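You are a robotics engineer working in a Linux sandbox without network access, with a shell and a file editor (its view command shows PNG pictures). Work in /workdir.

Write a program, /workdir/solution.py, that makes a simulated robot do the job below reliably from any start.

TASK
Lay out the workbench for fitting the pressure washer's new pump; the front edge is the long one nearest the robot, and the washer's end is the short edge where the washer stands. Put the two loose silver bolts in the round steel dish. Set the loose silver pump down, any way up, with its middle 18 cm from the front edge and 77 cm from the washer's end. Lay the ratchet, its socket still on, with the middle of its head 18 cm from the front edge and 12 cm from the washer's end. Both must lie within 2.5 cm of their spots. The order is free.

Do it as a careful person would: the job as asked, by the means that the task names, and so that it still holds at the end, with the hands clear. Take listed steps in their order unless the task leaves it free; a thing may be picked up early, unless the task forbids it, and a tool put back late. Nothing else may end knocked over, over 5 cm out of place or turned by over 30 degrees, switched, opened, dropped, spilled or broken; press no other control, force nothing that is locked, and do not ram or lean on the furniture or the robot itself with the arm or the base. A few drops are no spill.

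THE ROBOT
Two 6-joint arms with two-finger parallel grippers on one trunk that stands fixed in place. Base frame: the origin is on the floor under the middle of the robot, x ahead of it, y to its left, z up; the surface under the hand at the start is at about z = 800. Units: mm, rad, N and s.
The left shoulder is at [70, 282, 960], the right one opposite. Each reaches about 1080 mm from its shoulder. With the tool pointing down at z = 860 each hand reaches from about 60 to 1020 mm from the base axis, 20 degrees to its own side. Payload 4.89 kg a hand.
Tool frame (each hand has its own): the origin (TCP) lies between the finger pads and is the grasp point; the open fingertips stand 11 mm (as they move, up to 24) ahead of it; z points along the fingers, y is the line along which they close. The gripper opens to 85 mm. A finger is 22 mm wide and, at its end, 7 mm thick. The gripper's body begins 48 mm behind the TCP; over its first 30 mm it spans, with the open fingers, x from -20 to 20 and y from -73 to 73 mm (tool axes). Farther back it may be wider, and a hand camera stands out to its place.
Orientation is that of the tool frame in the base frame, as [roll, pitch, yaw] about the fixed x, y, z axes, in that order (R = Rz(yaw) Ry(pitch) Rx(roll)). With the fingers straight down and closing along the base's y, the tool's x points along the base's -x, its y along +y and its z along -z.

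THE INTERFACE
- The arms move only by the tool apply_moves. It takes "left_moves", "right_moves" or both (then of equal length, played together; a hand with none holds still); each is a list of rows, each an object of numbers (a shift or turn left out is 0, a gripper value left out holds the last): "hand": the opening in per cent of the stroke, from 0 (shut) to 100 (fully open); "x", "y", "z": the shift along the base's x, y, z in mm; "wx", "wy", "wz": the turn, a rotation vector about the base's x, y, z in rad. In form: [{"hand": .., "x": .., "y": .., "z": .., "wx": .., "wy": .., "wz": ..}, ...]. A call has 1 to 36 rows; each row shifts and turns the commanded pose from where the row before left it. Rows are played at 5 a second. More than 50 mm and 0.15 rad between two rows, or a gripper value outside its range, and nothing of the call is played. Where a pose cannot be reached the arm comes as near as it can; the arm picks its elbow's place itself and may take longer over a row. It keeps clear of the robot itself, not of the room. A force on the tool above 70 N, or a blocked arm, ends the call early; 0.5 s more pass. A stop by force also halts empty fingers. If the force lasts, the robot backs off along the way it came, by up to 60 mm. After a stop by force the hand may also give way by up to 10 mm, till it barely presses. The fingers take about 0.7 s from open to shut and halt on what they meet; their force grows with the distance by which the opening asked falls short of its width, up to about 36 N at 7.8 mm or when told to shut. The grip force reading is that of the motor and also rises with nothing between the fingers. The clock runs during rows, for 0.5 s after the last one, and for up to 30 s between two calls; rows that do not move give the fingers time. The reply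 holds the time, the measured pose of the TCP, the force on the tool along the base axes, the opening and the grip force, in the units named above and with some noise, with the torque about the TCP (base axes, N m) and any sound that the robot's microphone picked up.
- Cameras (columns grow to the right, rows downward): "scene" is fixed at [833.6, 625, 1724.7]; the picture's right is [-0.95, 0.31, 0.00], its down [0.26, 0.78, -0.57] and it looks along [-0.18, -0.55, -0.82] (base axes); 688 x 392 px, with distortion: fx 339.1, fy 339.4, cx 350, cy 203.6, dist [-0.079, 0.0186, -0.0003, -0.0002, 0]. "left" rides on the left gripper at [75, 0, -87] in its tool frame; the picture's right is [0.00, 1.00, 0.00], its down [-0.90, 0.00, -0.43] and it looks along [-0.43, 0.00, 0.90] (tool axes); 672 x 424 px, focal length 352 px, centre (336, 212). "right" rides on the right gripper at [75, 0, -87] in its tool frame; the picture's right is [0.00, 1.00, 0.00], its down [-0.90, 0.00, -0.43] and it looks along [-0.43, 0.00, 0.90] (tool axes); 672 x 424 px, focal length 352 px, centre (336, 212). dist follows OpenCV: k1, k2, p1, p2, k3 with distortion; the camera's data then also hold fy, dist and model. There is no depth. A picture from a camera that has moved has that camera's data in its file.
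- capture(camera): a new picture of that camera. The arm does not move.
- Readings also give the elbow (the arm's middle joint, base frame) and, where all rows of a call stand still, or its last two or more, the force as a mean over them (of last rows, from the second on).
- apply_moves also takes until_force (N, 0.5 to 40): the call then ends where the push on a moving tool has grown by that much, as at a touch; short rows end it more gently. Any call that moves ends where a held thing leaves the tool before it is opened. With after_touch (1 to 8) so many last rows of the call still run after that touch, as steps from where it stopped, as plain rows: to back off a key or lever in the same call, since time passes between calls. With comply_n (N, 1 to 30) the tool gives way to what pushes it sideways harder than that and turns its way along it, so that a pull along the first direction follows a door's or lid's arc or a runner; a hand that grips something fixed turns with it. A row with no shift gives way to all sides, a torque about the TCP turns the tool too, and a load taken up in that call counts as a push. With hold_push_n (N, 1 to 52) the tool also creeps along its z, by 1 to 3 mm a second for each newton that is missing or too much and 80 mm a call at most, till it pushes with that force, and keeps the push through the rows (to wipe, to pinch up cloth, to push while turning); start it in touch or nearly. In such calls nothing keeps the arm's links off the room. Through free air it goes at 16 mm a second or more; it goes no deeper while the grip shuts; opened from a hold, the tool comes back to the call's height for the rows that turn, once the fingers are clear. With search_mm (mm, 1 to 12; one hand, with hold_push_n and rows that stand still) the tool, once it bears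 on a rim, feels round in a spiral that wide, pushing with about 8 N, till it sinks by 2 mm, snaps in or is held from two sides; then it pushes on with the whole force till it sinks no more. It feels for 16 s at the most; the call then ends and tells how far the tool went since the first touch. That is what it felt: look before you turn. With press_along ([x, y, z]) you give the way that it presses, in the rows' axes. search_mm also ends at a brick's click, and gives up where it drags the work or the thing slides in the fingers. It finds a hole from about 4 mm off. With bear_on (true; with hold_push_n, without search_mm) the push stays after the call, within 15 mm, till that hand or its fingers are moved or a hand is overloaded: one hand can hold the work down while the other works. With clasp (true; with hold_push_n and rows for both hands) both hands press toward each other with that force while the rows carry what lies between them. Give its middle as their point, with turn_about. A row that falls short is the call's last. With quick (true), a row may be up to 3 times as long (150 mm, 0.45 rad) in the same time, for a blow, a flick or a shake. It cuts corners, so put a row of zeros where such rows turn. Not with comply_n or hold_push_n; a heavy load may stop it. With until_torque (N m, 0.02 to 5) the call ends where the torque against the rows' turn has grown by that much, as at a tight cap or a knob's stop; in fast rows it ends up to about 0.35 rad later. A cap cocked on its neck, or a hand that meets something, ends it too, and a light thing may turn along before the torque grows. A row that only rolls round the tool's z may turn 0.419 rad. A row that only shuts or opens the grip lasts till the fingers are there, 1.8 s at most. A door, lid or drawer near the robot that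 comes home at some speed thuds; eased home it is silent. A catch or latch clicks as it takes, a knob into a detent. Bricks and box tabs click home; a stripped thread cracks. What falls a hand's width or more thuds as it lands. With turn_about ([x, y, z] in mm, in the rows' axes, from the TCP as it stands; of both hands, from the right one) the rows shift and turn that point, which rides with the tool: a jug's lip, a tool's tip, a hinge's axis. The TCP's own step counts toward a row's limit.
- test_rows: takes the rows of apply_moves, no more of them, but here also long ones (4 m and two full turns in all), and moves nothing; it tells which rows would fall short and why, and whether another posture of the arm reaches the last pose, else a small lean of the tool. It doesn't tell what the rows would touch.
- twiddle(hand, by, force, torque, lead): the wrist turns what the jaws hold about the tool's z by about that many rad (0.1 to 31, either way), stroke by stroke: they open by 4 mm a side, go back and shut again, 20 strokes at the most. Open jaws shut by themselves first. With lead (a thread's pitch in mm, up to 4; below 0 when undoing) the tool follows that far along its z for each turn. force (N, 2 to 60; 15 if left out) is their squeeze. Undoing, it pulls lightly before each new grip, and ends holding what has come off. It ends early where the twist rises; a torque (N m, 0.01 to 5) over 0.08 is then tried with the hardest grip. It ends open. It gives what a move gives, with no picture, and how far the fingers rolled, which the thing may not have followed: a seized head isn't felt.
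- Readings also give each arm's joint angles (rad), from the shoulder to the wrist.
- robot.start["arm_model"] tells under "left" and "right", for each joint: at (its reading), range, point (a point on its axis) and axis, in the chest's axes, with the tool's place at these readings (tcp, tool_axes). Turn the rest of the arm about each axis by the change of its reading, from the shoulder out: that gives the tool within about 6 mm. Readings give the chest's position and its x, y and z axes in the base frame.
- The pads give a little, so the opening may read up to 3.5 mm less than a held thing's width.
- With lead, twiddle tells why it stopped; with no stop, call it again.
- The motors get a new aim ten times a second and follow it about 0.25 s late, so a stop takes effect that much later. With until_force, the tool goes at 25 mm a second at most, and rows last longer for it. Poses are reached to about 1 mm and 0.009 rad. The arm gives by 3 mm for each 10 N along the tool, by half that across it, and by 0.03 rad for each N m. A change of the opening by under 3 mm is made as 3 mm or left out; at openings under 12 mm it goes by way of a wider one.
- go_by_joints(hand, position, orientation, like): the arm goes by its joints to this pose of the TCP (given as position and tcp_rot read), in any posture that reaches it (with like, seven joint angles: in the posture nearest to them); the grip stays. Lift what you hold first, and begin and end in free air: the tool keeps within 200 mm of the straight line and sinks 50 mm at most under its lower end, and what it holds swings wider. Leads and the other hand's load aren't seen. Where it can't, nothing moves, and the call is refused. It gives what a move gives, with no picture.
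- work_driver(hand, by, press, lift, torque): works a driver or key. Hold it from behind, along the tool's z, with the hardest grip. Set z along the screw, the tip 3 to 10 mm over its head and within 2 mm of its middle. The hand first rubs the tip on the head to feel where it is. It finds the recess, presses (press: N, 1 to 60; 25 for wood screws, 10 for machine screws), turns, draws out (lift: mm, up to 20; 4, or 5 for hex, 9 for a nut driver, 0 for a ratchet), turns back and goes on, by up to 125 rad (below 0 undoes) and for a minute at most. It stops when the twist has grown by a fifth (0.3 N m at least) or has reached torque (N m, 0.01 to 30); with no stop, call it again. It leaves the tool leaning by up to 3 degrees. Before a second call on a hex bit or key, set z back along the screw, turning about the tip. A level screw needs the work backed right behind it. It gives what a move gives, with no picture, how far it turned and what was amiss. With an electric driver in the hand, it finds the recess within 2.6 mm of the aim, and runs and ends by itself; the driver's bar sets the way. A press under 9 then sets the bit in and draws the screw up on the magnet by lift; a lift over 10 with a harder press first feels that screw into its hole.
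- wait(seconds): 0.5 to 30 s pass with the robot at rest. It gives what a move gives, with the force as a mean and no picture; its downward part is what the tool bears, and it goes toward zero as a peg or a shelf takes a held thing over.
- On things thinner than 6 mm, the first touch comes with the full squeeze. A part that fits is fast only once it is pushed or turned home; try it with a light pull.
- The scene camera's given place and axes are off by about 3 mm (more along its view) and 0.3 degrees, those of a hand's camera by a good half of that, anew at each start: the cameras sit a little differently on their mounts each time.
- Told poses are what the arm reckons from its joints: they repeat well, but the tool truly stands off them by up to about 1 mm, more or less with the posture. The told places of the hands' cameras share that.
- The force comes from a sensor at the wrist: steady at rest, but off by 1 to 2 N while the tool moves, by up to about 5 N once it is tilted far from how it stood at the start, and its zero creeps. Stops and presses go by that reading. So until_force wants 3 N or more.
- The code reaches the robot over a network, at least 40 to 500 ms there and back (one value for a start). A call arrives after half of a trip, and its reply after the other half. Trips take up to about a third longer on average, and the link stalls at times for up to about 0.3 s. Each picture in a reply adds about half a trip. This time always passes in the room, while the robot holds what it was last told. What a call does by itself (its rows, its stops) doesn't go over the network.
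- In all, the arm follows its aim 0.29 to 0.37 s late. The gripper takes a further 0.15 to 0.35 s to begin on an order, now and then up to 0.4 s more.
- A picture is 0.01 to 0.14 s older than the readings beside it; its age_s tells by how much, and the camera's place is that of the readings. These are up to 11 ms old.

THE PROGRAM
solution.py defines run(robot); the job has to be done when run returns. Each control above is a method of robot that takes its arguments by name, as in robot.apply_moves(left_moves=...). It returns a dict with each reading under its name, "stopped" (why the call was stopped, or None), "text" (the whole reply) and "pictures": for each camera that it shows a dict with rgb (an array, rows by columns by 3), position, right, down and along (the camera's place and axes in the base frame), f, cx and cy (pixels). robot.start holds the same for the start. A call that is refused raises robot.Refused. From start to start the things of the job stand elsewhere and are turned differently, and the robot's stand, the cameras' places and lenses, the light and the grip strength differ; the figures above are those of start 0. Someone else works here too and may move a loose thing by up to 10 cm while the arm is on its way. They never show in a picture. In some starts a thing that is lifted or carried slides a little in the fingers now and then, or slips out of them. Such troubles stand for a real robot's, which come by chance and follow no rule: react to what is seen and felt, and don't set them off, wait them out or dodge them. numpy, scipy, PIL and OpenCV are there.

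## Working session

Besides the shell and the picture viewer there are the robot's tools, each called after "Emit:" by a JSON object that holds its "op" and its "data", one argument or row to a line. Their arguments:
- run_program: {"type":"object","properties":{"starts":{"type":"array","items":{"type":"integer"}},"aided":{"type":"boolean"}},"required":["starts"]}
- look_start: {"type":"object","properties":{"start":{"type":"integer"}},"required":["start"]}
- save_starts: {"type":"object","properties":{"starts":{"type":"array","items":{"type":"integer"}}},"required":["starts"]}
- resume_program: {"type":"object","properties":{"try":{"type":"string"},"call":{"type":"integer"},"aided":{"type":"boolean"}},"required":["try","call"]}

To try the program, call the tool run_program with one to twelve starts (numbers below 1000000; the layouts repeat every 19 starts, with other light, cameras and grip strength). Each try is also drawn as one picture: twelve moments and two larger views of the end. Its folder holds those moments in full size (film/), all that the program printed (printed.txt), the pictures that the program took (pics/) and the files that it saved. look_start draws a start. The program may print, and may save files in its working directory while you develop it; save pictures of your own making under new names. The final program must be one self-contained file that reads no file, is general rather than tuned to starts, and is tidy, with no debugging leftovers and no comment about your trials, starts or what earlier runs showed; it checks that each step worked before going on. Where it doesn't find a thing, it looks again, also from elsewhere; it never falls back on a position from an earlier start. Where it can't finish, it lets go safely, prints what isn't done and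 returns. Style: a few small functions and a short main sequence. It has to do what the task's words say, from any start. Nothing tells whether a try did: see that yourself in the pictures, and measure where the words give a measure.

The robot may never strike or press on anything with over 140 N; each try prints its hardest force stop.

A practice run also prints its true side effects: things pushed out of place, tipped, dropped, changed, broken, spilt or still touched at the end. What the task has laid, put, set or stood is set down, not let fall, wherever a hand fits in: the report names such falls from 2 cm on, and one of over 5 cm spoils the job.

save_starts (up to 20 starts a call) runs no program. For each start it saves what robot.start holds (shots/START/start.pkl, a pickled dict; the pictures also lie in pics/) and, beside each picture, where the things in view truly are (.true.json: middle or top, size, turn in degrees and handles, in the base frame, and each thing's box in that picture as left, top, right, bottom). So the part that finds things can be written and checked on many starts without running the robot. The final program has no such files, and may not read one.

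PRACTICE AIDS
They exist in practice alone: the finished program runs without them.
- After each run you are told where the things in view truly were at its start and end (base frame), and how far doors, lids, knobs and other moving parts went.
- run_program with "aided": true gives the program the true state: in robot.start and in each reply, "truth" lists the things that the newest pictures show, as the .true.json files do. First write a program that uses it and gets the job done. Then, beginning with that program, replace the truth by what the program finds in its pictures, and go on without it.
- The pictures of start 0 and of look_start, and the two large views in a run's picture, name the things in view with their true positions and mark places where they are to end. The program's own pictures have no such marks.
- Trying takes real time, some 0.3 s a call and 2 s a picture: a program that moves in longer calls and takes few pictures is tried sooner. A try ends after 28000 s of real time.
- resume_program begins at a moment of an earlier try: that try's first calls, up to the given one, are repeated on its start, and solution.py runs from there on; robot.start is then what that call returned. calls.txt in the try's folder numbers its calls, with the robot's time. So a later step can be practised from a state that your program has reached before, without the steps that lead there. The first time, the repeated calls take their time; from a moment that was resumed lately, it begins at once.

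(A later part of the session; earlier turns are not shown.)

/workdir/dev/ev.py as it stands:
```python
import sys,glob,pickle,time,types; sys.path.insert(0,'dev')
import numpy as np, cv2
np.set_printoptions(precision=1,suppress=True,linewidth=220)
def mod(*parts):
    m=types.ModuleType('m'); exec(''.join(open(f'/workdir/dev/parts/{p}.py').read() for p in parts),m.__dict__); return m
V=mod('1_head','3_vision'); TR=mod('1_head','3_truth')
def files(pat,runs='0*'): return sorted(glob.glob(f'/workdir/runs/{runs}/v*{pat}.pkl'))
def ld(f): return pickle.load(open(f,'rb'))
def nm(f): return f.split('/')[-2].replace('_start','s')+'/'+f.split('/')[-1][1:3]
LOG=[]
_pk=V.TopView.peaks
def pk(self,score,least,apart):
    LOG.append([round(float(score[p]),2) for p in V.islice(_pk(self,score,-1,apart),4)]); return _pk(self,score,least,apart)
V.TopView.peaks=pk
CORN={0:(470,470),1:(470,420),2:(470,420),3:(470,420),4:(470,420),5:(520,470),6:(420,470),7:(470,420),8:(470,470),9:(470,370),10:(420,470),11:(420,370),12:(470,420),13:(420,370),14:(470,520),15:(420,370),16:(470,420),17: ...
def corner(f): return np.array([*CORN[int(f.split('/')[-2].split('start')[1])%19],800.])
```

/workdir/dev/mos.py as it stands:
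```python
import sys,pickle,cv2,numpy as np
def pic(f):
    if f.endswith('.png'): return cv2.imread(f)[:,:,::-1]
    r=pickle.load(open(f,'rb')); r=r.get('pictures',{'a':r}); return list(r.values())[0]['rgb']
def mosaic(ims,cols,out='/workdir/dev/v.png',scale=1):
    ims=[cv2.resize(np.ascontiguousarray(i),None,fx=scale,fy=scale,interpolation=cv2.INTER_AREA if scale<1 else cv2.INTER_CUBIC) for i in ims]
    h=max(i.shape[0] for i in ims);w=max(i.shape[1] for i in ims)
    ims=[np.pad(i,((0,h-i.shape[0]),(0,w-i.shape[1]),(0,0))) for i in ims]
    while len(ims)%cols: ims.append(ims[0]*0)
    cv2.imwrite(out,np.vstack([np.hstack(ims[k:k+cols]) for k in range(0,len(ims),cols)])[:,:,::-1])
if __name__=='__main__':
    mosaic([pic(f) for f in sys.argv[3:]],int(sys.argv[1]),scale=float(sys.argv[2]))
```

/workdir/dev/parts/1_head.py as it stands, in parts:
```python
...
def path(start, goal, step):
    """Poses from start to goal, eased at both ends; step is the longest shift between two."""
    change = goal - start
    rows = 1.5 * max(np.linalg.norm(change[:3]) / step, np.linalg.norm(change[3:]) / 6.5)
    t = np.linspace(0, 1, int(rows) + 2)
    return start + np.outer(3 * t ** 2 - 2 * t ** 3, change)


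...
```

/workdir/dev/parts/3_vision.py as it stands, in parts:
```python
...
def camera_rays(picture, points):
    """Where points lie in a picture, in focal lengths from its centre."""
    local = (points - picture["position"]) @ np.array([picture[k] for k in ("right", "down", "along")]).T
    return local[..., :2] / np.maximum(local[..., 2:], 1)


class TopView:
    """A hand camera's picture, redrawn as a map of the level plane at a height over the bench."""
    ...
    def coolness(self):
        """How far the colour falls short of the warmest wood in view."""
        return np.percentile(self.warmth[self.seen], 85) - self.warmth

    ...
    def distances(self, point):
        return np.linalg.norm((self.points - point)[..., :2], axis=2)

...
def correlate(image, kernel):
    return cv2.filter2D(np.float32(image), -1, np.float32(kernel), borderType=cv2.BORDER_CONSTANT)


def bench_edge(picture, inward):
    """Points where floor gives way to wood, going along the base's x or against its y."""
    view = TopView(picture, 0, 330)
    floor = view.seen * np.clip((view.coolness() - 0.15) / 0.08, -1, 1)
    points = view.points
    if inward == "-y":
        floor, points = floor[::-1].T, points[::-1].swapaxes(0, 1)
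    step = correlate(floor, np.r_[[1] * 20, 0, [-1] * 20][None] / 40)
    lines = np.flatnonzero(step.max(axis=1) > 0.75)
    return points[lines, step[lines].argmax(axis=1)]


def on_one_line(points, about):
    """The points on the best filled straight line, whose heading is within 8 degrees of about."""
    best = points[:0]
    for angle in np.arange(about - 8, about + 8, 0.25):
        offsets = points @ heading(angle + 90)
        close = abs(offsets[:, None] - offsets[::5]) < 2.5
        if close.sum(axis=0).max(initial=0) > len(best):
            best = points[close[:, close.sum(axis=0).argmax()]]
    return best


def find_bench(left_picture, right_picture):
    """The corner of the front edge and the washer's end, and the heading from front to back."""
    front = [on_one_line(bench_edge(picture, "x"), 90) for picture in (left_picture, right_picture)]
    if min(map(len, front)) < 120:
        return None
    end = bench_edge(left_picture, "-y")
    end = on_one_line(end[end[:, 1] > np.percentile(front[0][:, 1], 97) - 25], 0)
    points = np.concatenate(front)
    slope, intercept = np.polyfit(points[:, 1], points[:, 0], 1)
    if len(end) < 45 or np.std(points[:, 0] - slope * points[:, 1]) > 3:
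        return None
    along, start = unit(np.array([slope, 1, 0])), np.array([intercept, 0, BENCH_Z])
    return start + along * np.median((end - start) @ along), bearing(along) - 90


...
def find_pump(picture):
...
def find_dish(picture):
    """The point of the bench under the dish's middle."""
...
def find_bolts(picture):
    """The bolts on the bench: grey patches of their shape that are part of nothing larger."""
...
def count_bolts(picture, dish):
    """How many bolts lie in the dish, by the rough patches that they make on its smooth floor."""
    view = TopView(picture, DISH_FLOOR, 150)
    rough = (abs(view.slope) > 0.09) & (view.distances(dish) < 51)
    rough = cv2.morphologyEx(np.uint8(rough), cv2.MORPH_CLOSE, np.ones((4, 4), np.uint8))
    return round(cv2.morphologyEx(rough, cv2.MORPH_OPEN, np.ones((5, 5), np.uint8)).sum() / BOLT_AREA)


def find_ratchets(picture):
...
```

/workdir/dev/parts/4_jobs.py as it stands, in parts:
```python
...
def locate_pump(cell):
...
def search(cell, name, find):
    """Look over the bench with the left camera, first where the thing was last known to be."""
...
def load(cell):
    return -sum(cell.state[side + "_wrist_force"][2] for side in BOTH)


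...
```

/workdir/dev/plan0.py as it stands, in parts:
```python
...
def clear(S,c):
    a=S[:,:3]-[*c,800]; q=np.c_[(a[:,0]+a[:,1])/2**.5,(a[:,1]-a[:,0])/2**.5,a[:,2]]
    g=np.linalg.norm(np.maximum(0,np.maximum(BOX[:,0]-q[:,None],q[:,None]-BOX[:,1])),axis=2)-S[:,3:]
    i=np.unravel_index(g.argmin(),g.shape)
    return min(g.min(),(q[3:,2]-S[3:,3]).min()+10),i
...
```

View /workdir/dev/v.png

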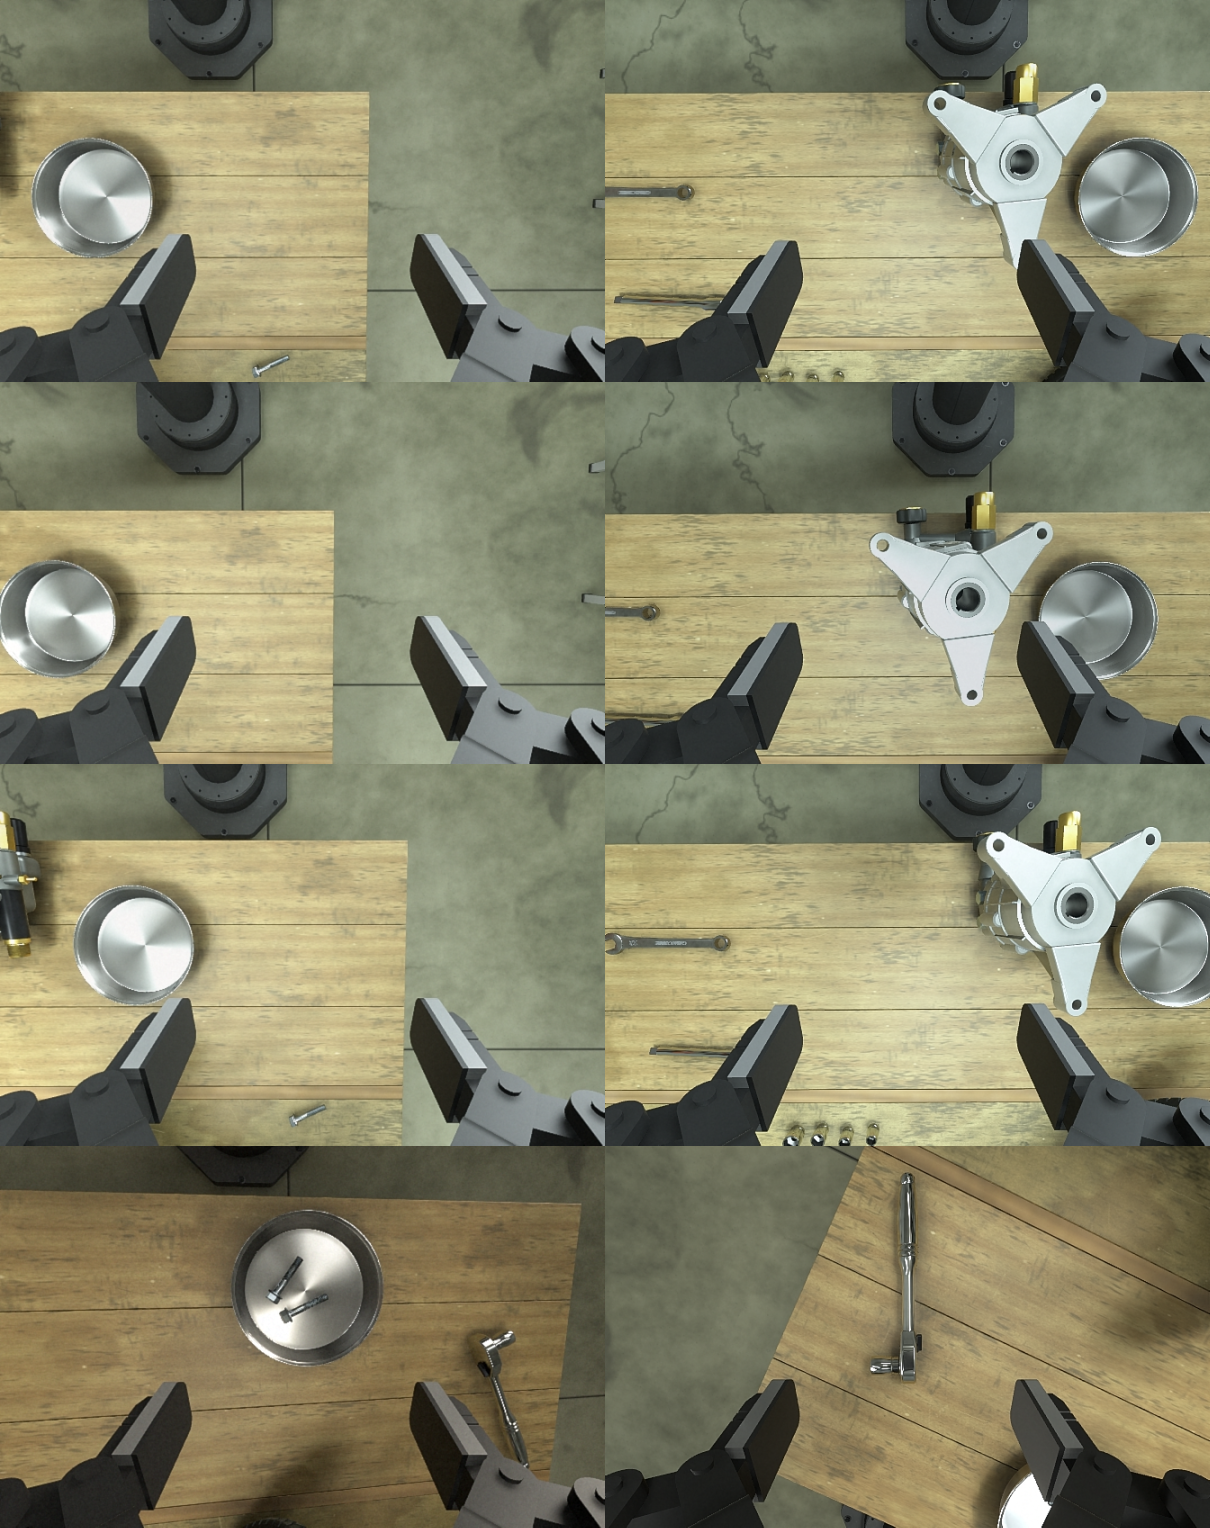

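```bash
cd /workdir; cat > dev/c.py <<'E'
from ev import *
import sys
L=files('l_survey_bench',sys.argv[1]); R=files('r_survey_bench',sys.argv[1])
for l,r in zip(L,R):
    a,b=ld(l),ld(r); c=corner(l)
    fr=[V.on_one_line(V.bench_edge(p,'x'),90) for p in (a,b)]
    end=V.bench_edge(a,'-y'); 
    end=V.on_one_line(end[end[:,1]>np.percentile(fr[0][:,1],97)-25],0) if len(fr[0]) else end[:0]
    s=''
    for f in fr:
        if len(f)>5:
            k,i=np.polyfit(f[:,1],f[:,0],1); s+=' n%3d dx%5.1f ang%5.2f'%(len(f),f[:,0].mean()-c[0],np.degrees(k))
        else: s+=' none'
    res=V.find_bench(a,b)
    print(nm(l),s,'| end n%3d dy%5.1f'%(len(end),end[:,1].mean()-c[1] if len(end) else 0),'|',None if res is None else ((res[0]-c)[:2],round(res[1],2)))
E
python3 dev/c.py '0*'
```

```text
008s4/00  n372 dx-10.8 ang 0.36 n602 dx -5.0 ang 0.10 | end n242 dy  5.3 | (array([-10.6,   4.9]), np.float64(0.42))
009s11/00  n234 dx -6.3 ang 0.08 n510 dx -8.7 ang-0.22 | end n389 dy  1.8 | (array([-6.8,  2.5]), np.float64(-0.14))
009s14/00  n548 dx -4.9 ang 0.21 n572 dx -9.0 ang 0.08 | end n104 dy -0.5 | (array([-3.6,  0.2]), np.float64(-0.37))
009s15/00  n271 dx -7.2 ang 0.23 n314 dx -4.1 ang 0.08 | end n391 dy  0.5 | (array([-7.5, -0.2]), np.float64(0.25))
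009s5/00  n373 dx -3.9 ang 0.27 n574 dx -6.8 ang 0.23 | end n  2 dy -0.9 | None
009s6/00  n380 dx -5.8 ang 0.23 n517 dx -6.1 ang-0.10 | end n 42 dy  1.0 | None
009s9/00  n316 dx -2.8 ang 0.28 n548 dx -6.4 ang 0.15 | end n353 dy  1.7 | (array([-2.3,  2.9]), np.float64(-0.36))
011s44/00  n345 dx -6.8 ang 0.50 n525 dx -6.0 ang-0.04 | end n137 dy  2.2 | (array([-6.7,  2.2]), np.float64(0.04))
012s101/00  n343 dx -9.7 ang 0.26 n508 dx -6.1 ang 0.11 | end n150 dy  1.0 | (array([-9.9,  0.4]), np.float64(0.25))
012s102/00  n388 dx -6.4 ang 0.48 n477 dx -6.2 ang-0.24 | end n382 dy  1.3 | (array([-6.6,  0.9]), np.float64(0.04))
012s103/00  n462 dx -7.9 ang 0.55 n599 dx -4.8 ang 0.02 | end n186 dy  1.3 | (array([-7.9,  1. ]), np.float64(0.2))
012s104/00  n177 dx -8.5 ang 0.32 n510 dx-10.0 ang-0.23 | end n385 dy  3.2 | (array([-9.3,  3.7]), np.float64(-0.04))
012s105/00  n399 dx -6.9 ang 0.13 n442 dx-10.7 ang-0.07 | end n 98 dy  2.5 | (array([-6.1,  3.1]), np.float64(-0.31))
012s106/00  n345 dx-10.1 ang 0.29 n419 dx -4.9 ang-0.13 | end n435 dy  2.1 | (array([-10.8,   0.3]), np.float64(0.47))
013s107/00  n409 dx -6.4 ang 0.05 n595 dx -6.0 ang-0.10 | end n379 dy  2.8 | (array([-6.6,  2.7]), np.float64(0.05))
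013s108/00  n343 dx -7.7 ang 0.25 n522 dx -4.1 ang-0.12 | end n433 dy  3.9 | (array([-8. ,  2.7]), np.float64(0.32))
013s109/00  n509 dx -7.6 ang 0.35 n556 dx -6.3 ang 0.12 | end n 95 dy -1.0 | (array([-7.3, -0.8]), np.float64(0.05))
013s110/00  n298 dx -7.3 ang 0.27 n344 dx -4.8 ang-0.21 | end n431 dy  1.2 | (array([-7.8,  0.4]), np.float64(0.22))
013s111/00  n351 dx -8.4 ang 0.34 n509 dx -7.4 ang-0.35 | end n386 dy  3.3 | (array([-8.9,  3. ]), np.float64(0.12))
013s112/00  n353 dx -6.9 ang-0.07 n258 dx -6.5 ang 0.08 | end n431 dy  5.8 | (array([-6.8,  5.4]), np.float64(0.01))
013s113/00  n117 dx -6.9 ang 0.51 n349 dx -3.7 ang-0.23 | end n381 dy  1.1 | None
013s113/02  n 18 dx223.5 ang-14.72 n164 dx -4.7 ang-0.21 | end n350 dy  2.4 | None
013s113/04  n280 dx -6.8 ang 0.74 n412 dx -3.8 ang-0.30 | end n131 dy -0.0 | (array([-7.2, -0.4]), np.float64(0.24))
013s114/00  n444 dx -9.2 ang 0.18 n453 dx -8.0 ang 0.07 | end n140 dy  1.2 | (array([-9.2,  1.5]), np.float64(0.07))
013s115/00  n333 dx -6.7 ang 0.42 n418 dx -6.7 ang 0.12 | end n385 dy  4.0 | (array([-6.4,  4.1]), np.float64(-0.04))
013s116/00  n320 dx -8.1 ang 0.08 n509 dx -3.2 ang 0.04 | end n384 dy  4.2 | (array([-8.3,  3. ]), np.float64(0.38))
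013s117/00  n353 dx -5.4 ang 0.14 n496 dx -7.4 ang-0.04 | end n384 dy  0.6 | (array([-5.2,  1.3]), np.float64(-0.16))
013s118/00  n359 dx -7.7 ang 0.23 n511 dx -6.7 ang 0.03 | end n386 dy  3.5 | (array([-7.6,  3.1]), np.float64(0.06))
```

```bash
cd /workdir; cat > dev/d.py <<'E'
from ev import *
for f in files('survey_bench'):
    p=ld(f); c=corner(f); v=V.TopView(p,0,330); co=cv2.blur(v.coolness(),(15,15)); d=v.points-c
    ok=cv2.erode(np.uint8(v.seen),np.ones((17,17)))>0
    def q(m,ps): 
        m=m&ok
        return np.round(np.percentile(co[m],ps),2) if m.sum()>20 else None
    np.set_printoptions(precision=2)
    print(nm(f),f.split('/')[-1][4],'front floor',q((d[...,0]<-15)&(d[...,0]>-22)&(d[...,1]<-10),(5,50)),'wood',q((d[...,0]>4)&(d[...,0]<10)&(d[...,1]<-10),(50,80)),
      'end floor',q((d[...,1]>15)&(d[...,1]<22)&(d[...,0]>10),(5,50)),'wood',q((d[...,1]<-6)&(d[...,1]>-12)&(d[...,0]>10),(50,80)))
E
python3 dev/d.py
```

```text
008s4/00 l front floor [0.18 0.22] wood [0.01 0.02] end floor [0.25 0.26] wood [-0.02 -0.01]
008s4/01 r front floor [0.22 0.26] wood [0.01 0.03] end floor None wood None
009s11/00 l front floor [0.15 0.22] wood [-0.01  0.  ] end floor [0.22 0.23] wood [-0.01  0.01]
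009s11/01 r front floor [0.25 0.27] wood [0.01 0.04] end floor None wood None
009s14/00 l front floor [0.27 0.28] wood [0.05 0.05] end floor [0.28 0.29] wood [0.03 0.05]
009s14/01 r front floor [0.26 0.28] wood [0.05 0.07] end floor None wood None
009s15/00 l front floor [0.18 0.26] wood [0.01 0.4 ] end floor [0.25 0.26] wood [-0.    0.02]
009s15/01 r front floor [0.23 0.29] wood [0.06 0.33] end floor None wood None
009s5/00 l front floor [0.26 0.28] wood [0.06 0.36] end floor [0.28 0.29] wood [0.05 0.06]
009s5/01 r front floor [0.25 0.26] wood [0.04 0.07] end floor None wood None
009s6/00 l front floor [0.22 0.27] wood [0.06 0.1 ] end floor [0.28 0.29] wood [0.06 0.08]
009s6/01 r front floor [0.23 0.28] wood [0.04 0.07] end floor None wood None
009s9/00 l front floor [0.19 0.21] wood [-0.01  0.  ] end floor [0.21 0.22] wood [-0.01 -0.  ]
009s9/01 r front floor [0.24 0.26] wood [0.02 0.05] end floor None wood None
011s44/00 l front floor [0.23 0.26] wood [-0.01  0.19] end floor [0.26 0.27] wood [0.   0.04]
011s44/01 r front floor [0.24 0.29] wood [0.02 0.05] end floor None wood None
012s101/00 l front floor [0.22 0.26] wood [-0.    0.25] end floor [0.26 0.27] wood [0.   0.03]
012s101/01 r front floor [0.25 0.29] wood [0.02 0.05] end floor None wood None
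012s102/00 l front floor [0.25 0.27] wood [0.03 0.04] end floor [0.27 0.28] wood [0.01 0.05]
012s102/01 r front floor [0.26 0.28] wood [0.05 0.06] end floor None wood None
012s103/00 l front floor [0.23 0.26] wood [0.   0.01] end floor [0.27 0.28] wood [-0.01  0.02]
012s103/01 r front floor [0.27 0.28] wood [0.02 0.03] end floor None wood None
012s104/00 l front floor [0.16 0.19] wood [-0.03 -0.02] end floor [0.2  0.21] wood [-0.01  0.  ]
012s104/01 r front floor [0.15 0.24] wood [0.01 0.07] end floor None wood None
012s105/00 l front floor [0.22 0.24] wood [0.   0.02] end floor [0.24 0.24] wood [0.01 0.04]
012s105/01 r front floor [0.14 0.24] wood [0.03 0.42] end floor None wood None
012s106/00 l front floor [0.22 0.26] wood [0.02 0.04] end floor [0.26 0.26] wood [0.02 0.05]
012s106/01 r front floor [0.25 0.27] wood [0.04 0.06] end floor None wood None
013s107/00 l front floor [0.23 0.27] wood [0.01 0.02] end floor [0.28 0.29] wood [0.01 0.04]
013s107/01 r front floor [0.25 0.28] wood [0.03 0.05] end floor None wood None
013s108/00 l front floor [0.21 0.23] wood [-0.02 -0.01] end floor [0.22 0.23] wood [0.01 0.02]
013s108/01 r front floor [0.25 0.27] wood [0.01 0.04] end floor None wood None
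013s109/00 l front floor [0.24 0.27] wood [0.03 0.04] end floor [0.29 0.29] wood [0.02 0.05]
013s109/01 r front floor [0.24 0.28] wood [0.05 0.07] end floor None wood None
013s110/00 l front floor [0.22 0.33] wood [-0.    0.08] end floor [0.24 0.25] wood [0.01 0.03]
013s110/01 r front floor [0.23 0.28] wood [0.07 0.41] end floor None wood None
013s111/00 l front floor [0.2  0.24] wood [-0.    0.02] end floor [0.24 0.25] wood [-0.01  0.01]
013s111/01 r front floor [0.23 0.26] wood [0.02 0.07] end floor None wood None
013s112/00 l front floor [0.24 0.27] wood [0.   0.02] end floor [0.26 0.27] wood [0.02 0.04]
013s112/01 r front floor [0.08 0.29] wood [0.27 0.45] end floor None wood None
013s113/00 l front floor [0.13 0.17] wood [-0.02 -0.01] end floor [0.22 0.23] wood [0.   0.02]
013s113/01 r front floor [0.02 0.21] wood [0.01 0.17] end floor None wood None
013s113/02 l front floor [0.15 0.16] wood [-0.02 -0.01] end floor [0.2  0.21] wood [-0.    0.01]
013s113/03 r front floor [0.02 0.19] wood [-0.01  0.05] end floor None wood None
013s113/04 l front floor [0.16 0.21] wood [-0.01  0.  ] end floor [0.24 0.25] wood [0.01 0.04]
013s113/05 r front floor [0.07 0.22] wood [0.02 0.32] end floor None wood None
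013s114/00 l front floor [0.22 0.26] wood [0.02 0.03] end floor [0.27 0.28] wood [-0.01  0.03]
013s114/01 r front floor [0.12 0.27] wood [0.05 0.16] end floor None wood None
013s115/00 l front floor [0.2  0.22] wood [-0.01  0.  ] end floor [0.24 0.25] wood [-0.01  0.01]
013s115/01 r front floor [0.04 0.25] wood [0.03 0.18] end floor None wood None
013s116/00 l front floor [0.2  0.24] wood [0.01 0.02] end floor [0.24 0.25] wood [-0.02  0.01]
013s116/01 r front floor [0.26 0.29] wood [0.03 0.05] end floor None wood None
013s117/00 l front floor [0.23 0.26] wood [-0.01  0.02] end floor [0.25 0.27] wood [0.   0.03]
013s117/01 r front floor [0.26 0.3 ] wood [0.03 0.05] end floor None wood None
013s118/00 l front floor [0.2  0.23] wood [0.01 0.02] end floor [0.23 0.24] wood [-0.01  0.03]
013s118/01 r front floor [0.21 0.25] wood [0.02 0.03] end floor None wood None
```

```bash
cd /workdir; python3 - <<'E'
p='dev/parts/3_vision.py'; s=open(p).read()
a=s.index('def bench_edge'); b=s.index('def on_one_line')
s=s[:a]+'''def bench_edge(picture, along_x):
    """Points where floor first gives way to wood, going along the base's x or against its y."""
    view = TopView(picture, 0, 330)
    maps = np.minimum(view.coolness(), 0.3), view.seen, view.points
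    coolness, seen, points = maps if along_x else [m[::-1].swapaxes(0, 1) for m in maps]
    window = np.ones((1, 25))
    step = correlate(coolness, window * np.sign(np.arange(12, -13, -1)) / 12)
    edges = ((step > 0.11) & (step == cv2.dilate(step, window)) & (correlate(seen, window) > 24)
             & (correlate(coolness, window / 25) < 0.2))
    lines = np.flatnonzero(edges.any(axis=1))
    return points[lines, edges[lines].argmax(axis=1)]


'''+s[b:]
s=s.replace('bench_edge(picture, "x")','bench_edge(picture, along_x=True)').replace('bench_edge(left_picture, "-y")','bench_edge(left_picture, along_x=False)')
open(p,'w').write(s)
E
sed -i "s/bench_edge(p,'x')/bench_edge(p,True)/; s/bench_edge(a,'-y')/bench_edge(a,False)/" dev/c.py; python3 dev/c.py '0*'
```

```text
008s4/00  n456 dx-10.7 ang 0.28 n636 dx -4.8 ang 0.13 | end n234 dy  5.1 | (array([-10.5,   4.7]), np.float64(0.41))
009s11/00  n383 dx -5.6 ang-0.18 n660 dx -8.7 ang-0.16 | end n402 dy  1.1 | (array([-6.2,  1.7]), np.float64(-0.18))
009s14/00  n547 dx -5.1 ang 0.11 n641 dx -9.0 ang 0.02 | end n148 dy -0.2 | (array([-4.2,  0.3]), np.float64(-0.33))
009s15/00  n303 dx -6.9 ang 0.09 n437 dx -4.2 ang 0.12 | end n408 dy  0.2 | (array([-7. , -0.5]), np.float64(0.21))
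009s5/00  n387 dx -4.0 ang 0.12 n660 dx -6.6 ang 0.16 | end n 99 dy -0.7 | (array([-3.3, -0.3]), np.float64(-0.26))
009s6/00  n423 dx -6.1 ang 0.05 n583 dx -6.0 ang-0.12 | end n176 dy  1.2 | (array([-6.3,  1. ]), np.float64(0.03))
009s9/00  n402 dx -2.3 ang 0.12 n641 dx -6.2 ang 0.18 | end n353 dy  0.7 | (array([-1.6,  2.1]), np.float64(-0.4))
011s44/00  n401 dx -6.7 ang 0.42 n589 dx -5.8 ang-0.04 | end n238 dy  2.0 | (array([-6.5,  2.2]), np.float64(0.04))
012s101/00  n396 dx -9.5 ang 0.09 n586 dx -5.8 ang 0.13 | end n239 dy  0.5 | (array([-9.5, -0.1]), np.float64(0.25))
012s102/00  n420 dx -6.5 ang 0.27 n630 dx -6.7 ang-0.29 | end n398 dy  1.1 | (array([-7. ,  0.8]), np.float64(0.05))
012s103/00  n470 dx -7.4 ang 0.39 n660 dx -4.6 ang 0.03 | end n187 dy  1.1 | (array([-7.4,  1. ]), np.float64(0.18))
012s104/00  n372 dx -7.7 ang 0.04 n623 dx -9.5 ang-0.18 | end n402 dy  2.4 | (array([-8.1,  2.9]), np.float64(-0.09))
012s105/00  n472 dx -6.7 ang 0.05 n441 dx-10.4 ang-0.21 | end n237 dy  2.0 | (array([-5.8,  2.7]), np.float64(-0.29))
012s106/00  n371 dx -9.9 ang-0.01 n652 dx -4.6 ang 0.01 | end n452 dy  2.0 | (array([-9.9,  0.1]), np.float64(0.43))
013s107/00  n421 dx -6.2 ang-0.07 n660 dx -6.1 ang-0.17 | end n398 dy  2.9 | (array([-6.7,  2.7]), np.float64(0.06))
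013s108/00  n375 dx -7.2 ang-0.09 n624 dx -3.9 ang-0.09 | end n451 dy  3.3 | (array([-7.5,  2.2]), np.float64(0.3))
013s109/00  n518 dx -7.5 ang 0.26 n635 dx -6.2 ang 0.10 | end n186 dy -0.8 | (array([-7.2, -0.9]), np.float64(0.05))
013s110/00  n311 dx -7.0 ang 0.15 n423 dx -5.2 ang-0.25 | end n450 dy  0.7 | (array([-7.5,  0.1]), np.float64(0.19))
013s111/00  n395 dx -7.7 ang 0.15 n588 dx -7.4 ang-0.39 | end n402 dy  2.6 | (array([-8.4,  2.2]), np.float64(0.11))
013s112/00  n374 dx -6.6 ang-0.27 n295 dx -6.7 ang 0.05 | end n451 dy  5.7 | (array([-6.7,  5.4]), np.float64(0.01))
013s113/00  n419 dx -6.6 ang 0.06 n498 dx -3.2 ang-0.17 | end n394 dy  0.5 | (array([-7.3, -0.4]), np.float64(0.31))
013s113/02  n347 dx -6.5 ang-0.12 n570 dx -3.7 ang-0.13 | end n351 dy  1.5 | (array([-6.9,  0.8]), np.float64(0.28))
013s113/04  n456 dx -6.1 ang 0.07 n447 dx -3.2 ang-0.34 | end n207 dy -0.6 | (array([-7. , -1.1]), np.float64(0.27))
013s114/00  n471 dx -9.0 ang 0.10 n545 dx -7.8 ang 0.10 | end n189 dy  1.1 | (array([-8.9,  0.7]), np.float64(0.07))
013s115/00  n424 dx -6.1 ang 0.15 n529 dx -6.0 ang 0.19 | end n400 dy  3.5 | (array([-5.6,  4. ]), np.float64(-0.06))
013s116/00  n423 dx -7.2 ang-0.18 n640 dx -3.0 ang 0.09 | end n401 dy  3.7 | (array([-7.4,  2.7]), np.float64(0.33))
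013s117/00  n420 dx -5.1 ang 0.06 n634 dx -7.6 ang-0.02 | end n400 dy  0.3 | (array([-4.9,  1.1]), np.float64(-0.2))
013s118/00  n423 dx -7.2 ang 0.04 n635 dx -6.3 ang 0.04 | end n400 dy  3.0 | (array([-7.1,  2.9]), np.float64(0.06))
```

```bash
cd /workdir; cat > dev/e.py <<'E'
from ev import *
import re,json,os
for d in sorted(glob.glob('/workdir/runs/'+sys.argv[1])):
    st=int(d.split('start')[1]); c=np.array([*CORN[st%19],800.])
    out=[]
    for l in open(d+'/log.txt'):
        if 'grip   pick_up' in l and 'w30' not in l and 'w29' not in l:
            v=np.array(re.search(r'\[(.*?)\]',l).group(1).split(),float); out.append('%s w%s'%(np.round(v[:2]-c[:2]),l.split(' w')[1][:4]))
    tp=None
    for f in glob.glob(f'/workdir/shots/{st%19}/**/*.true.json',recursive=True):
        j=json.load(open(f)); j=j if isinstance(j,list) else j.get('things',j)
        for t in j:
            if t['name']=='new pump': tp=np.array(t['centre'])
    ps=[V.find_pump(ld(f)) for f in sorted(glob.glob(d+'/v*locate_pump.pkl'))]
    g=c+(180,-770,0)
    print(st,*out,'| pump',(ps[0].middle-tp)[:2] if ps[0] and tp is not None else None,[np.round((p.middle-g)[:2]).tolist() if p else None for p in ps[1:]])
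E
python3 dev/e.py '01[123]*'
```

```text
44 [456. -96.] w7.6  [ 373. -129.] w7.6  [ 519. -150.] w12.0 | pump [1.8 1.1] [[-0.0, 3.0], [0.0, 4.0]]
101 [460. -94.] w7.6  [ 375. -125.] w7.6  [ 519. -148.] w12.3 | pump [-0.2  0.1] [[-2.0, 9.0], [0.0, 12.0], [-8.0, 4.0]]
102 [456. -97.] w7.6  [ 373. -127.] w7.6  [ 515. -152.] w12.4 | pump [ 0.9 -0.6] [[-9.0, 6.0], [-9.0, 6.0]]
103 [458. -97.] w7.6  [ 376. -126.] w7.6  [ 516. -151.] w12.4 | pump [ 1.8 -3.3] [[2.0, 4.0], [3.0, 7.0]]
104 [458. -95.] w7.6  [ 372. -126.] w7.6  [ 520. -150.] w12.4 | pump [-1.1  0.3] [[-13.0, -1.0], [-13.0, -1.0]]
105 [458. -97.] w7.6  [ 375. -128.] w7.6  [ 518. -151.] w12.0 | pump [-2.9  0.5] [[-5.0, 2.0], [-4.0, 4.0]]
106 [457. -96.] w7.6  [ 374. -127.] w7.6  [ 518. -152.] w12.1 | pump [2.6 1.9] [[3.0, 6.0], [3.0, 6.0]]
107 [456. -96.] w7.8  [ 373. -126.] w7.8  [ 517. -151.] w12.6 | pump [-0.2  2.6] [[-8.0, 8.0], [-7.0, 8.0]]
108 [457. -96.] w7.6  [ 373. -127.] w7.6  [ 518. -152.] w12.4 | pump [ 0.8 -2. ] [[-8.0, -0.0], [-9.0, -2.0]]
109 [459. -97.] w7.6  [ 376. -125.] w7.6  [ 520. -146.] w12.5 | pump [ 0.6 -0.9] [[-11.0, 5.0], [-12.0, 4.0]]
110 [458. -96.] w7.6  [ 373. -125.] w7.6  [ 517. -150.] w12.0 | pump [1.7 1.8] [[2.0, 10.0], [2.0, 12.0]]
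111 [458. -96.] w7.8  [ 375. -128.] w7.8  [ 520. -148.] w11.8 | pump [-0.1  0.5] [[-10.0, -4.0], [-10.0, -5.0]]
112 [457. -98.] w7.6  [ 375. -130.] w7.6  [ 518. -150.] w12.2 | pump [-0.8  0.2] [[-10.0, 2.0], [-10.0, 2.0]]
113 [458. -96.] w7.5  [ 375. -126.] w7.5  [ 519. -149.] w12.5 | pump [ 2.8 -1. ] [[2.0, 6.0], [3.0, 12.0], [3.0, 4.0]]
114 [458. -95.] w7.6  [ 374. -124.] w7.6  [ 517. -149.] w12.4 | pump [-1.6 -1.6] [[-15.0, 2.0], [-15.0, 2.0]]
115 [457. -98.] w7.6  [ 374. -128.] w7.6  [ 517. -156.] w12.0 | pump [0.7 4.5] [[4.0, 9.0], [5.0, 10.0], [-10.0, 5.0]]
116 [456. -96.] w7.6  [ 373. -127.] w7.6  [ 517. -152.] w12.3 | pump [ 3.3 -0.3] [[5.0, 7.0], [5.0, 8.0]]
117 [458. -96.] w7.6  [ 375. -125.] w7.6  [ 518. -147.] w12.5 | pump [-0.2  0.6] [[-2.0, 6.0], [-1.0, 8.0]]
118 [456. -96.] w7.6  [ 373. -126.] w7.6  [ 519. -148.] w12.0 | pump [0.5 3. ] [[-9.0, -0.0], [-8.0, -0.0]]
```

```bash
cd /workdir; cat > dev/f.py <<'E'
from ev import *
import ev
from collections import defaultdict
runs=sys.argv[1]
np.set_printoptions(precision=2)
byrun=defaultdict(list)
for f in files('',runs): byrun[nm(f).split('/')[0]].append(f)
for r,fs in byrun.items():
    o=defaultdict(list)
    for f in fs:
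        p=ld(f)
        if 'locate_pump' in f:
            costs=[]; ff=V.fit_flange
            def g(*a):
                x=ff(*a); costs.append(x[0]); return x
            V.fit_flange=g; LOG.clear(); pu=V.find_pump(p); V.fit_flange=ff
            o['pump'].append('%.1f/%.2f'%(min(costs,default=99),LOG[1][0]))
        elif 'locate_dish' in f:
            LOG.clear(); d=V.find_dish(p); o['dish'].append('%.2f'%LOG[0][0])
            if d is not None and abs(p['along'][1])<0.3:
                B=V.BOLT_AREA; V.BOLT_AREA=1; o['count'].append('%.2f'%(V.count_bolts(p,d)/B)); V.BOLT_AREA=B
        elif 'search' in f or 'pick_up' in f:
            LOG.clear()
            if len(o['bolt'])<4:
                b=V.find_bolts(p); o['bolt'].append('%d:%s'%(len(b),','.join('%.2f'%x for x in LOG[0][:3])))
            else:
                b=V.find_ratchets(p); o['rat'].append('%.2f'%LOG[0][0])
    print(r,' | '.join(k+' '+' '.join(v if k!='dish' else [min(v)]) for k,v in o.items()))
E
time python3 dev/f.py '01[123]*'
```

```text
011s44 pump 0.4/0.86 0.4/0.87 0.2/0.85 | dish 0.39 | count 0.06 0.98 1.95 1.94 | bolt 2:0.77,0.75,0.71 2:0.77,0.69,0.56 1:0.77,0.69,0.68 1:0.73,0.54,0.49 | rat 0.64 0.70 0.63 0.67
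012s101 pump 0.2/0.87 0.3/0.88 0.4/0.84 0.2/0.84 | dish 0.40 | count 0.06 1.06 1.85 1.88 | bolt 2:0.85,0.78,0.72 2:0.77,0.73,0.44 1:0.79,0.73,0.65 1:0.80,0.50,0.45 | rat 0.64 0.71 0.62 0.67
012s102 pump 0.3/0.77 0.5/0.79 0.4/0.80 | dish 0.49 | count 0.05 1.05 1.92 2.00 | bolt 2:0.83,0.76,0.74 2:0.78,0.73,0.49 1:0.79,0.74,0.66 1:0.79,0.56,0.46 | rat 0.68 0.74 0.64 0.68
012s103 pump 0.4/0.88 0.6/0.83 0.6/0.79 | dish 0.42 | count 0.00 1.04 1.91 2.00 | bolt 2:0.79,0.76,0.74 2:0.76,0.72,0.49 1:0.74,0.74,0.65 1:0.79,0.52,0.45 | rat 0.65 0.69 0.60 0.66
012s104 pump 0.5/0.89 0.5/0.85 1.3/0.87 | dish 0.38 | count 0.04 0.86 1.86 1.88 | bolt 2:0.81,0.75,0.73 2:0.78,0.71,0.43 1:0.75,0.72,0.66 1:0.76,0.53,0.48 | rat 0.65 0.73 0.65 0.68
012s105 pump 0.2/0.86 0.5/0.84 0.4/0.80 | dish 0.36 | count 0.00 0.98 1.91 1.86 | bolt 2:0.83,0.75,0.73 2:0.77,0.72,0.46 1:0.74,0.73,0.67 1:0.80,0.57,0.48 | rat 0.65 0.71 0.61 0.66
012s106 pump 0.1/0.88 0.4/0.81 0.4/0.83 | dish 0.45 | count 0.06 0.93 1.65 1.63 | bolt 2:0.82,0.76,0.75 2:0.77,0.73,0.58 1:0.75,0.75,0.65 1:0.78,0.52,0.47 | rat 0.65 0.72 0.63 0.68
013s107 pump 0.3/0.89 0.4/0.82 0.3/0.82 | dish 0.44 | count 0.00 1.23 2.03 1.92 | bolt 2:0.75,0.75,0.72 2:0.78,0.72,0.58 1:0.76,0.71,0.65 1:0.76,0.54,0.47 | rat 0.67 0.73 0.63 0.67
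013s108 pump 0.2/0.87 0.1/0.85 0.2/0.86 | dish 0.40 | count 0.00 0.87 1.54 1.63 | bolt 2:0.82,0.75,0.74 2:0.78,0.73,0.50 1:0.74,0.73,0.65 1:0.78,0.49,0.46 | rat 0.67 0.72 0.61 0.67
013s109 pump 0.2/0.78 0.1/0.78 0.2/0.80 | dish 0.40 | count 0.00 1.03 1.97 2.06 | bolt 2:0.81,0.76,0.76 2:0.77,0.72,0.51 1:0.75,0.75,0.65 1:0.79,0.48,0.44 | rat 0.67 0.68 0.63 0.66
013s110 pump 0.2/0.87 0.6/0.80 0.3/0.82 | dish 0.42 | count 0.00 1.19 1.92 2.11 | bolt 2:0.84,0.76,0.74 2:0.78,0.72,0.49 1:0.75,0.73,0.68 1:0.77,0.59,0.48 | rat 0.67 0.73 0.63 0.69
013s111 pump 0.6/0.86 0.5/0.82 1.3/0.83 | dish 0.42 | count 0.00 0.81 1.69 1.67 | bolt 2:0.85,0.80,0.73 2:0.78,0.75,0.47 1:0.78,0.73,0.65 1:0.80,0.54,0.46 | rat 0.65 0.71 0.64 0.68
013s112 pump 0.1/0.82 0.1/0.85 0.1/0.88 | dish 0.43 | count 0.00 0.94 1.58 1.82 | bolt 2:0.82,0.78,0.74 2:0.78,0.73,0.53 1:0.76,0.73,0.65 1:0.81,0.53,0.48 | rat 0.67 0.68 0.62 0.67
013s113 pump 0.5/0.84 0.3/0.84 1.1/0.84 0.5/0.83 | dish 0.41 | count 0.00 0.93 1.87 1.85 | bolt 2:0.78,0.73,0.71 2:0.78,0.72,0.50 1:0.74,0.70,0.63 1:0.78,0.52,0.46 | rat 0.66 0.71 0.59 0.63
013s114 pump 2.5/0.67 0.3/0.80 0.2/0.85 | dish 0.36 | count 0.05 1.06 2.00 1.95 | bolt 2:0.82,0.75,0.75 2:0.79,0.71,0.53 1:0.75,0.75,0.67 1:0.76,0.55,0.49 | rat 0.65 0.74 0.65 0.69
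013s115 pump 0.9/0.75 0.3/0.81 0.7/0.81 0.2/0.77 | dish 0.44 | count 0.04 1.05 2.08 1.96 | bolt 2:0.80,0.76,0.75 2:0.79,0.71,0.53 1:0.74,0.74,0.67 1:0.78,0.58,0.48 | rat 0.67 0.73 0.62 0.67
013s116 pump 1.2/0.76 0.2/0.86 0.7/0.82 | dish 0.40 | count 0.06 1.20 2.03 2.08 | bolt 2:0.81,0.76,0.74 2:0.78,0.71,0.57 1:0.75,0.74,0.66 1:0.78,0.51,0.47 | rat 0.68 0.76 0.63 0.68
013s117 pump 0.3/0.80 0.3/0.81 1.0/0.80 | dish 0.40 | count 0.09 1.09 2.18 2.06 | bolt 2:0.77,0.76,0.70 2:0.76,0.70,0.53 1:0.77,0.68,0.65 1:0.74,0.55,0.45 | rat 0.65 0.70 0.64 0.67
013s118 pump 0.6/0.76 0.9/0.82 0.5/0.81 | dish 0.47 | count 0.00 0.94 1.80 1.80 | bolt 2:0.81,0.75,0.73 2:0.78,0.74,0.49 1:0.73,0.72,0.64 1:0.79,0.58,0.49 | rat 0.66 0.72 0.61 0.66
real	6m17.179s
user	6m7.149s
sys	0m2.773s
```

```bash
cd /workdir; cat > dev/g.py <<'E'
from ev import *
from mos import mosaic
ims=[]
for r,k in (('013_start108',-2),('013_start112',-2),('012_start106',-1),('013_start107',3),('013_start116',3),('013_start111',3),('013_start117',0),('013_start117',-2)):
    f=files('locate_dish',r)[k]; p=ld(f); d=V.find_dish(p)
    v=V.TopView(p,V.DISH_FLOOR,150)
    x,y=np.moveaxis(V.camera_rays(p,v.points),2,0).astype(np.float32)
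    rgb=cv2.remap(p['rgb'],p['f']*x+p['cx'],p['f']*y+p['cy'],cv2.INTER_LINEAR)
    rough=(abs(v.slope)>0.09)&(v.distances(d)<51)
    r2=cv2.morphologyEx(cv2.morphologyEx(np.uint8(rough),cv2.MORPH_CLOSE,np.ones((4,4),np.uint8)),cv2.MORPH_OPEN,np.ones((5,5),np.uint8))
    i,j=np.unravel_index(v.distances(d).argmin(),r2.shape); sl=np.s_[i-78:i+78,j-78:j+78]
    ims+=[rgb[sl],np.uint8(np.dstack([np.clip(abs(v.slope)*1500,0,255)]*2+[r2*255]))[sl]]
mosaic(ims,4,scale=2)
E
python3 dev/g.py
```

```text
(no output)
```

View /workdir/dev/v.png

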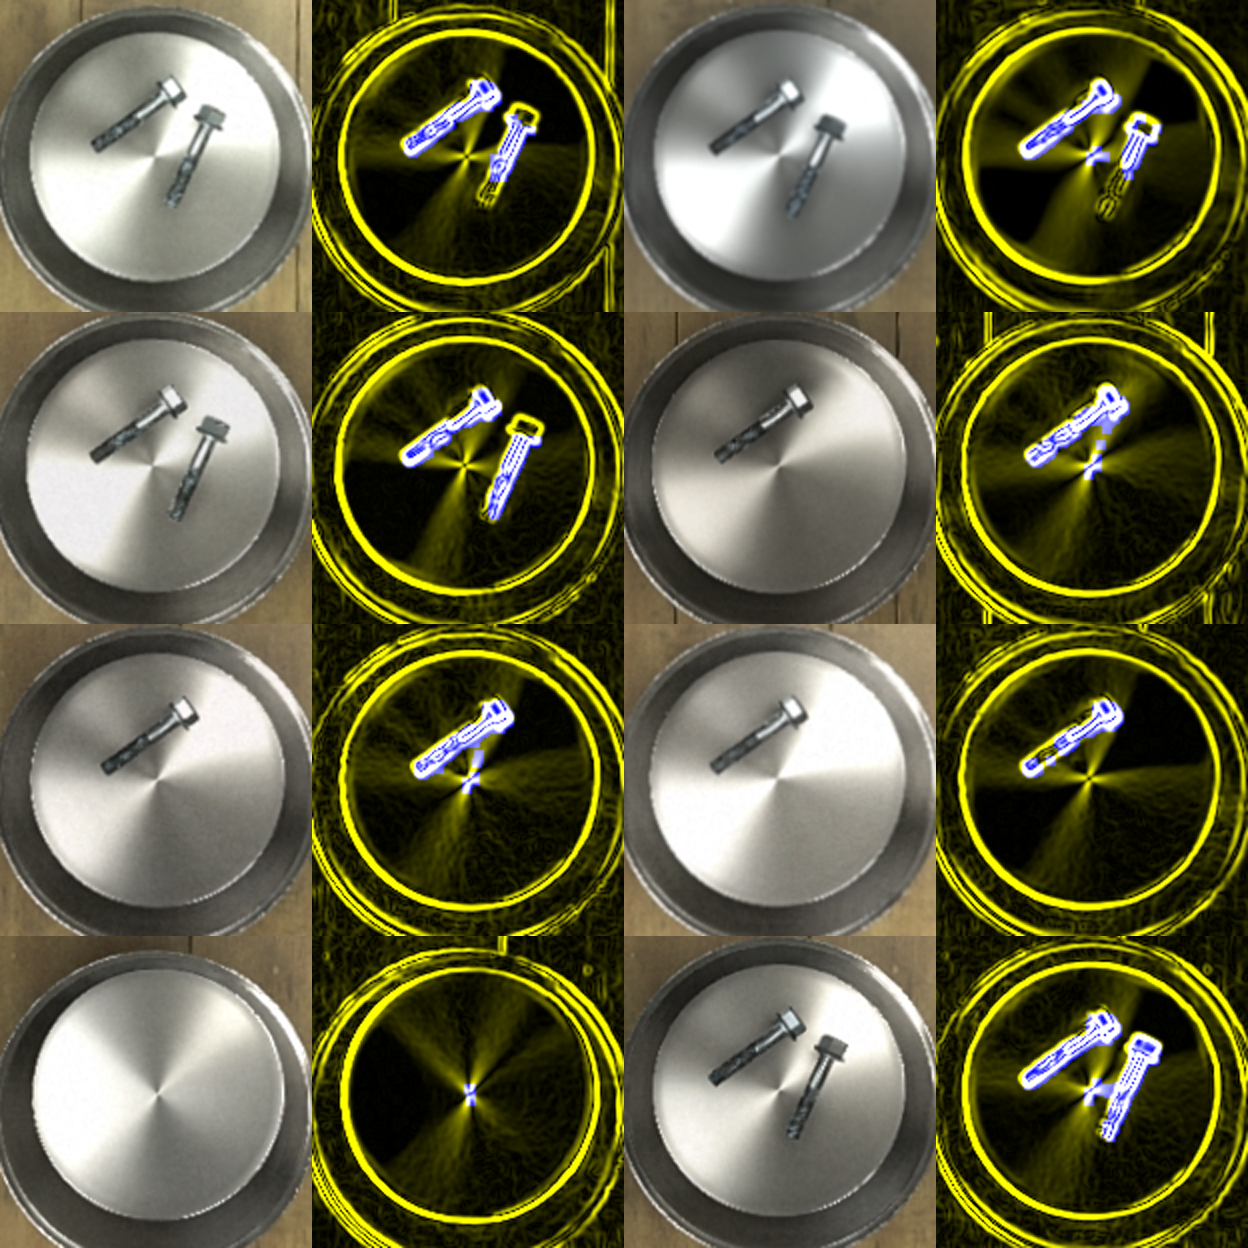

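```bash
cd /workdir; cat > dev/h.py <<'E'
from ev import *
import os
cache='/workdir/dev/dish.pkl'
if not os.path.exists(cache):
    D=[]
    from collections import defaultdict
    n=defaultdict(int)
    for f in files('locate_dish','01[123]*'):
        p=ld(f)
        if abs(p['along'][1])>0.3: continue
        r=nm(f).split('/')[0]; k=min(2,n[r]); n[r]+=1
        D.append((nm(f),k,p,V.find_dish(p)))
    pickle.dump(D,open(cache,'wb'))
D=pickle.load(open(cache,'rb'))
G=[]
for name,k,p,d in D:
    v=V.TopView(p,V.DISH_FLOOR,150)
    x,y=np.moveaxis(V.camera_rays(p,v.points),2,0).astype(np.float32)
    g=np.log(cv2.remap(cv2.GaussianBlur(np.float32(p['rgb']),(0,0),.8),p['f']*x+p['cx'],p['f']*y+p['cy'],cv2.INTER_LINEAR)+8)[...,1]
    G.append((k,g,v.distances(d)))
for size in (15,19):
  for th in (0.1,0.14,0.18,0.24):
    for cl,op in ((1,3),(5,3),(5,5)):
        o={0:[],1:[],2:[]}
        for k,g,dist in G:
            disc=cv2.getStructuringElement(cv2.MORPH_ELLIPSE,(size,size))
            dark=cv2.morphologyEx(g,cv2.MORPH_BLACKHAT,disc)
            m=np.uint8((dark>th)&(dist<51))
            m=cv2.morphologyEx(cv2.morphologyEx(m,cv2.MORPH_CLOSE,np.ones((cl,cl))),cv2.MORPH_OPEN,np.ones((op,op)))
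            o[k].append(int(m.sum()))
        print(size,th,cl,op,[(min(x),int(np.median(x)),max(x)) for x in o.values()],'ratio %.2f'%(min(o[2])/max(o[1])))
E
python3 dev/h.py
```

```text
15 0.1 1 3 [(0, 121, 293), (602, 754, 922), (1159, 1301, 1606)] ratio 1.26
15 0.1 5 3 [(0, 124, 309), (720, 851, 1067), (1312, 1493, 1837)] ratio 1.23
15 0.1 5 5 [(0, 50, 263), (656, 784, 998), (1249, 1419, 1765)] ratio 1.25
15 0.14 1 3 [(0, 31, 125), (460, 611, 724), (923, 1080, 1347)] ratio 1.27
15 0.14 5 3 [(0, 34, 153), (588, 686, 874), (1140, 1277, 1587)] ratio 1.30
15 0.14 5 5 [(0, 0, 101), (555, 668, 821), (1099, 1219, 1523)] ratio 1.34
15 0.18 1 3 [(0, 0, 81), (391, 524, 598), (713, 885, 1163)] ratio 1.19
15 0.18 5 3 [(0, 0, 85), (520, 616, 735), (998, 1129, 1370)] ratio 1.36
15 0.18 5 5 [(0, 0, 40), (490, 593, 703), (965, 1081, 1342)] ratio 1.37
15 0.24 1 3 [(0, 0, 38), (280, 395, 496), (542, 677, 975)] ratio 1.09
15 0.24 5 3 [(0, 0, 38), (408, 531, 633), (798, 975, 1206)] ratio 1.26
15 0.24 5 5 [(0, 0, 0), (340, 476, 615), (695, 914, 1163)] ratio 1.13
19 0.1 1 3 [(18, 236, 551), (803, 970, 1261), (1390, 1566, 2135)] ratio 1.10
19 0.1 5 3 [(18, 248, 575), (899, 1080, 1398), (1534, 1757, 2383)] ratio 1.10
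19 0.1 5 5 [(0, 222, 532), (792, 1046, 1355), (1452, 1716, 2365)] ratio 1.07
19 0.14 1 3 [(0, 62, 295), (637, 788, 962), (1104, 1317, 1773)] ratio 1.15
19 0.14 5 3 [(0, 66, 308), (717, 886, 1103), (1301, 1514, 2042)] ratio 1.18
19 0.14 5 5 [(0, 47, 255), (667, 845, 1074), (1250, 1457, 2004)] ratio 1.16
19 0.18 1 3 [(0, 34, 134), (496, 651, 827), (910, 1115, 1532)] ratio 1.10
19 0.18 5 3 [(0, 39, 151), (598, 763, 974), (1136, 1318, 1756)] ratio 1.17
19 0.18 5 5 [(0, 0, 110), (572, 735, 946), (1089, 1274, 1720)] ratio 1.15
19 0.24 1 3 [(0, 0, 70), (365, 518, 692), (658, 855, 1191)] ratio 0.95
19 0.24 5 3 [(0, 0, 70), (491, 618, 792), (952, 1106, 1445)] ratio 1.20
19 0.24 5 5 [(0, 0, 35), (446, 584, 777), (908, 1064, 1406)] ratio 1.17
```

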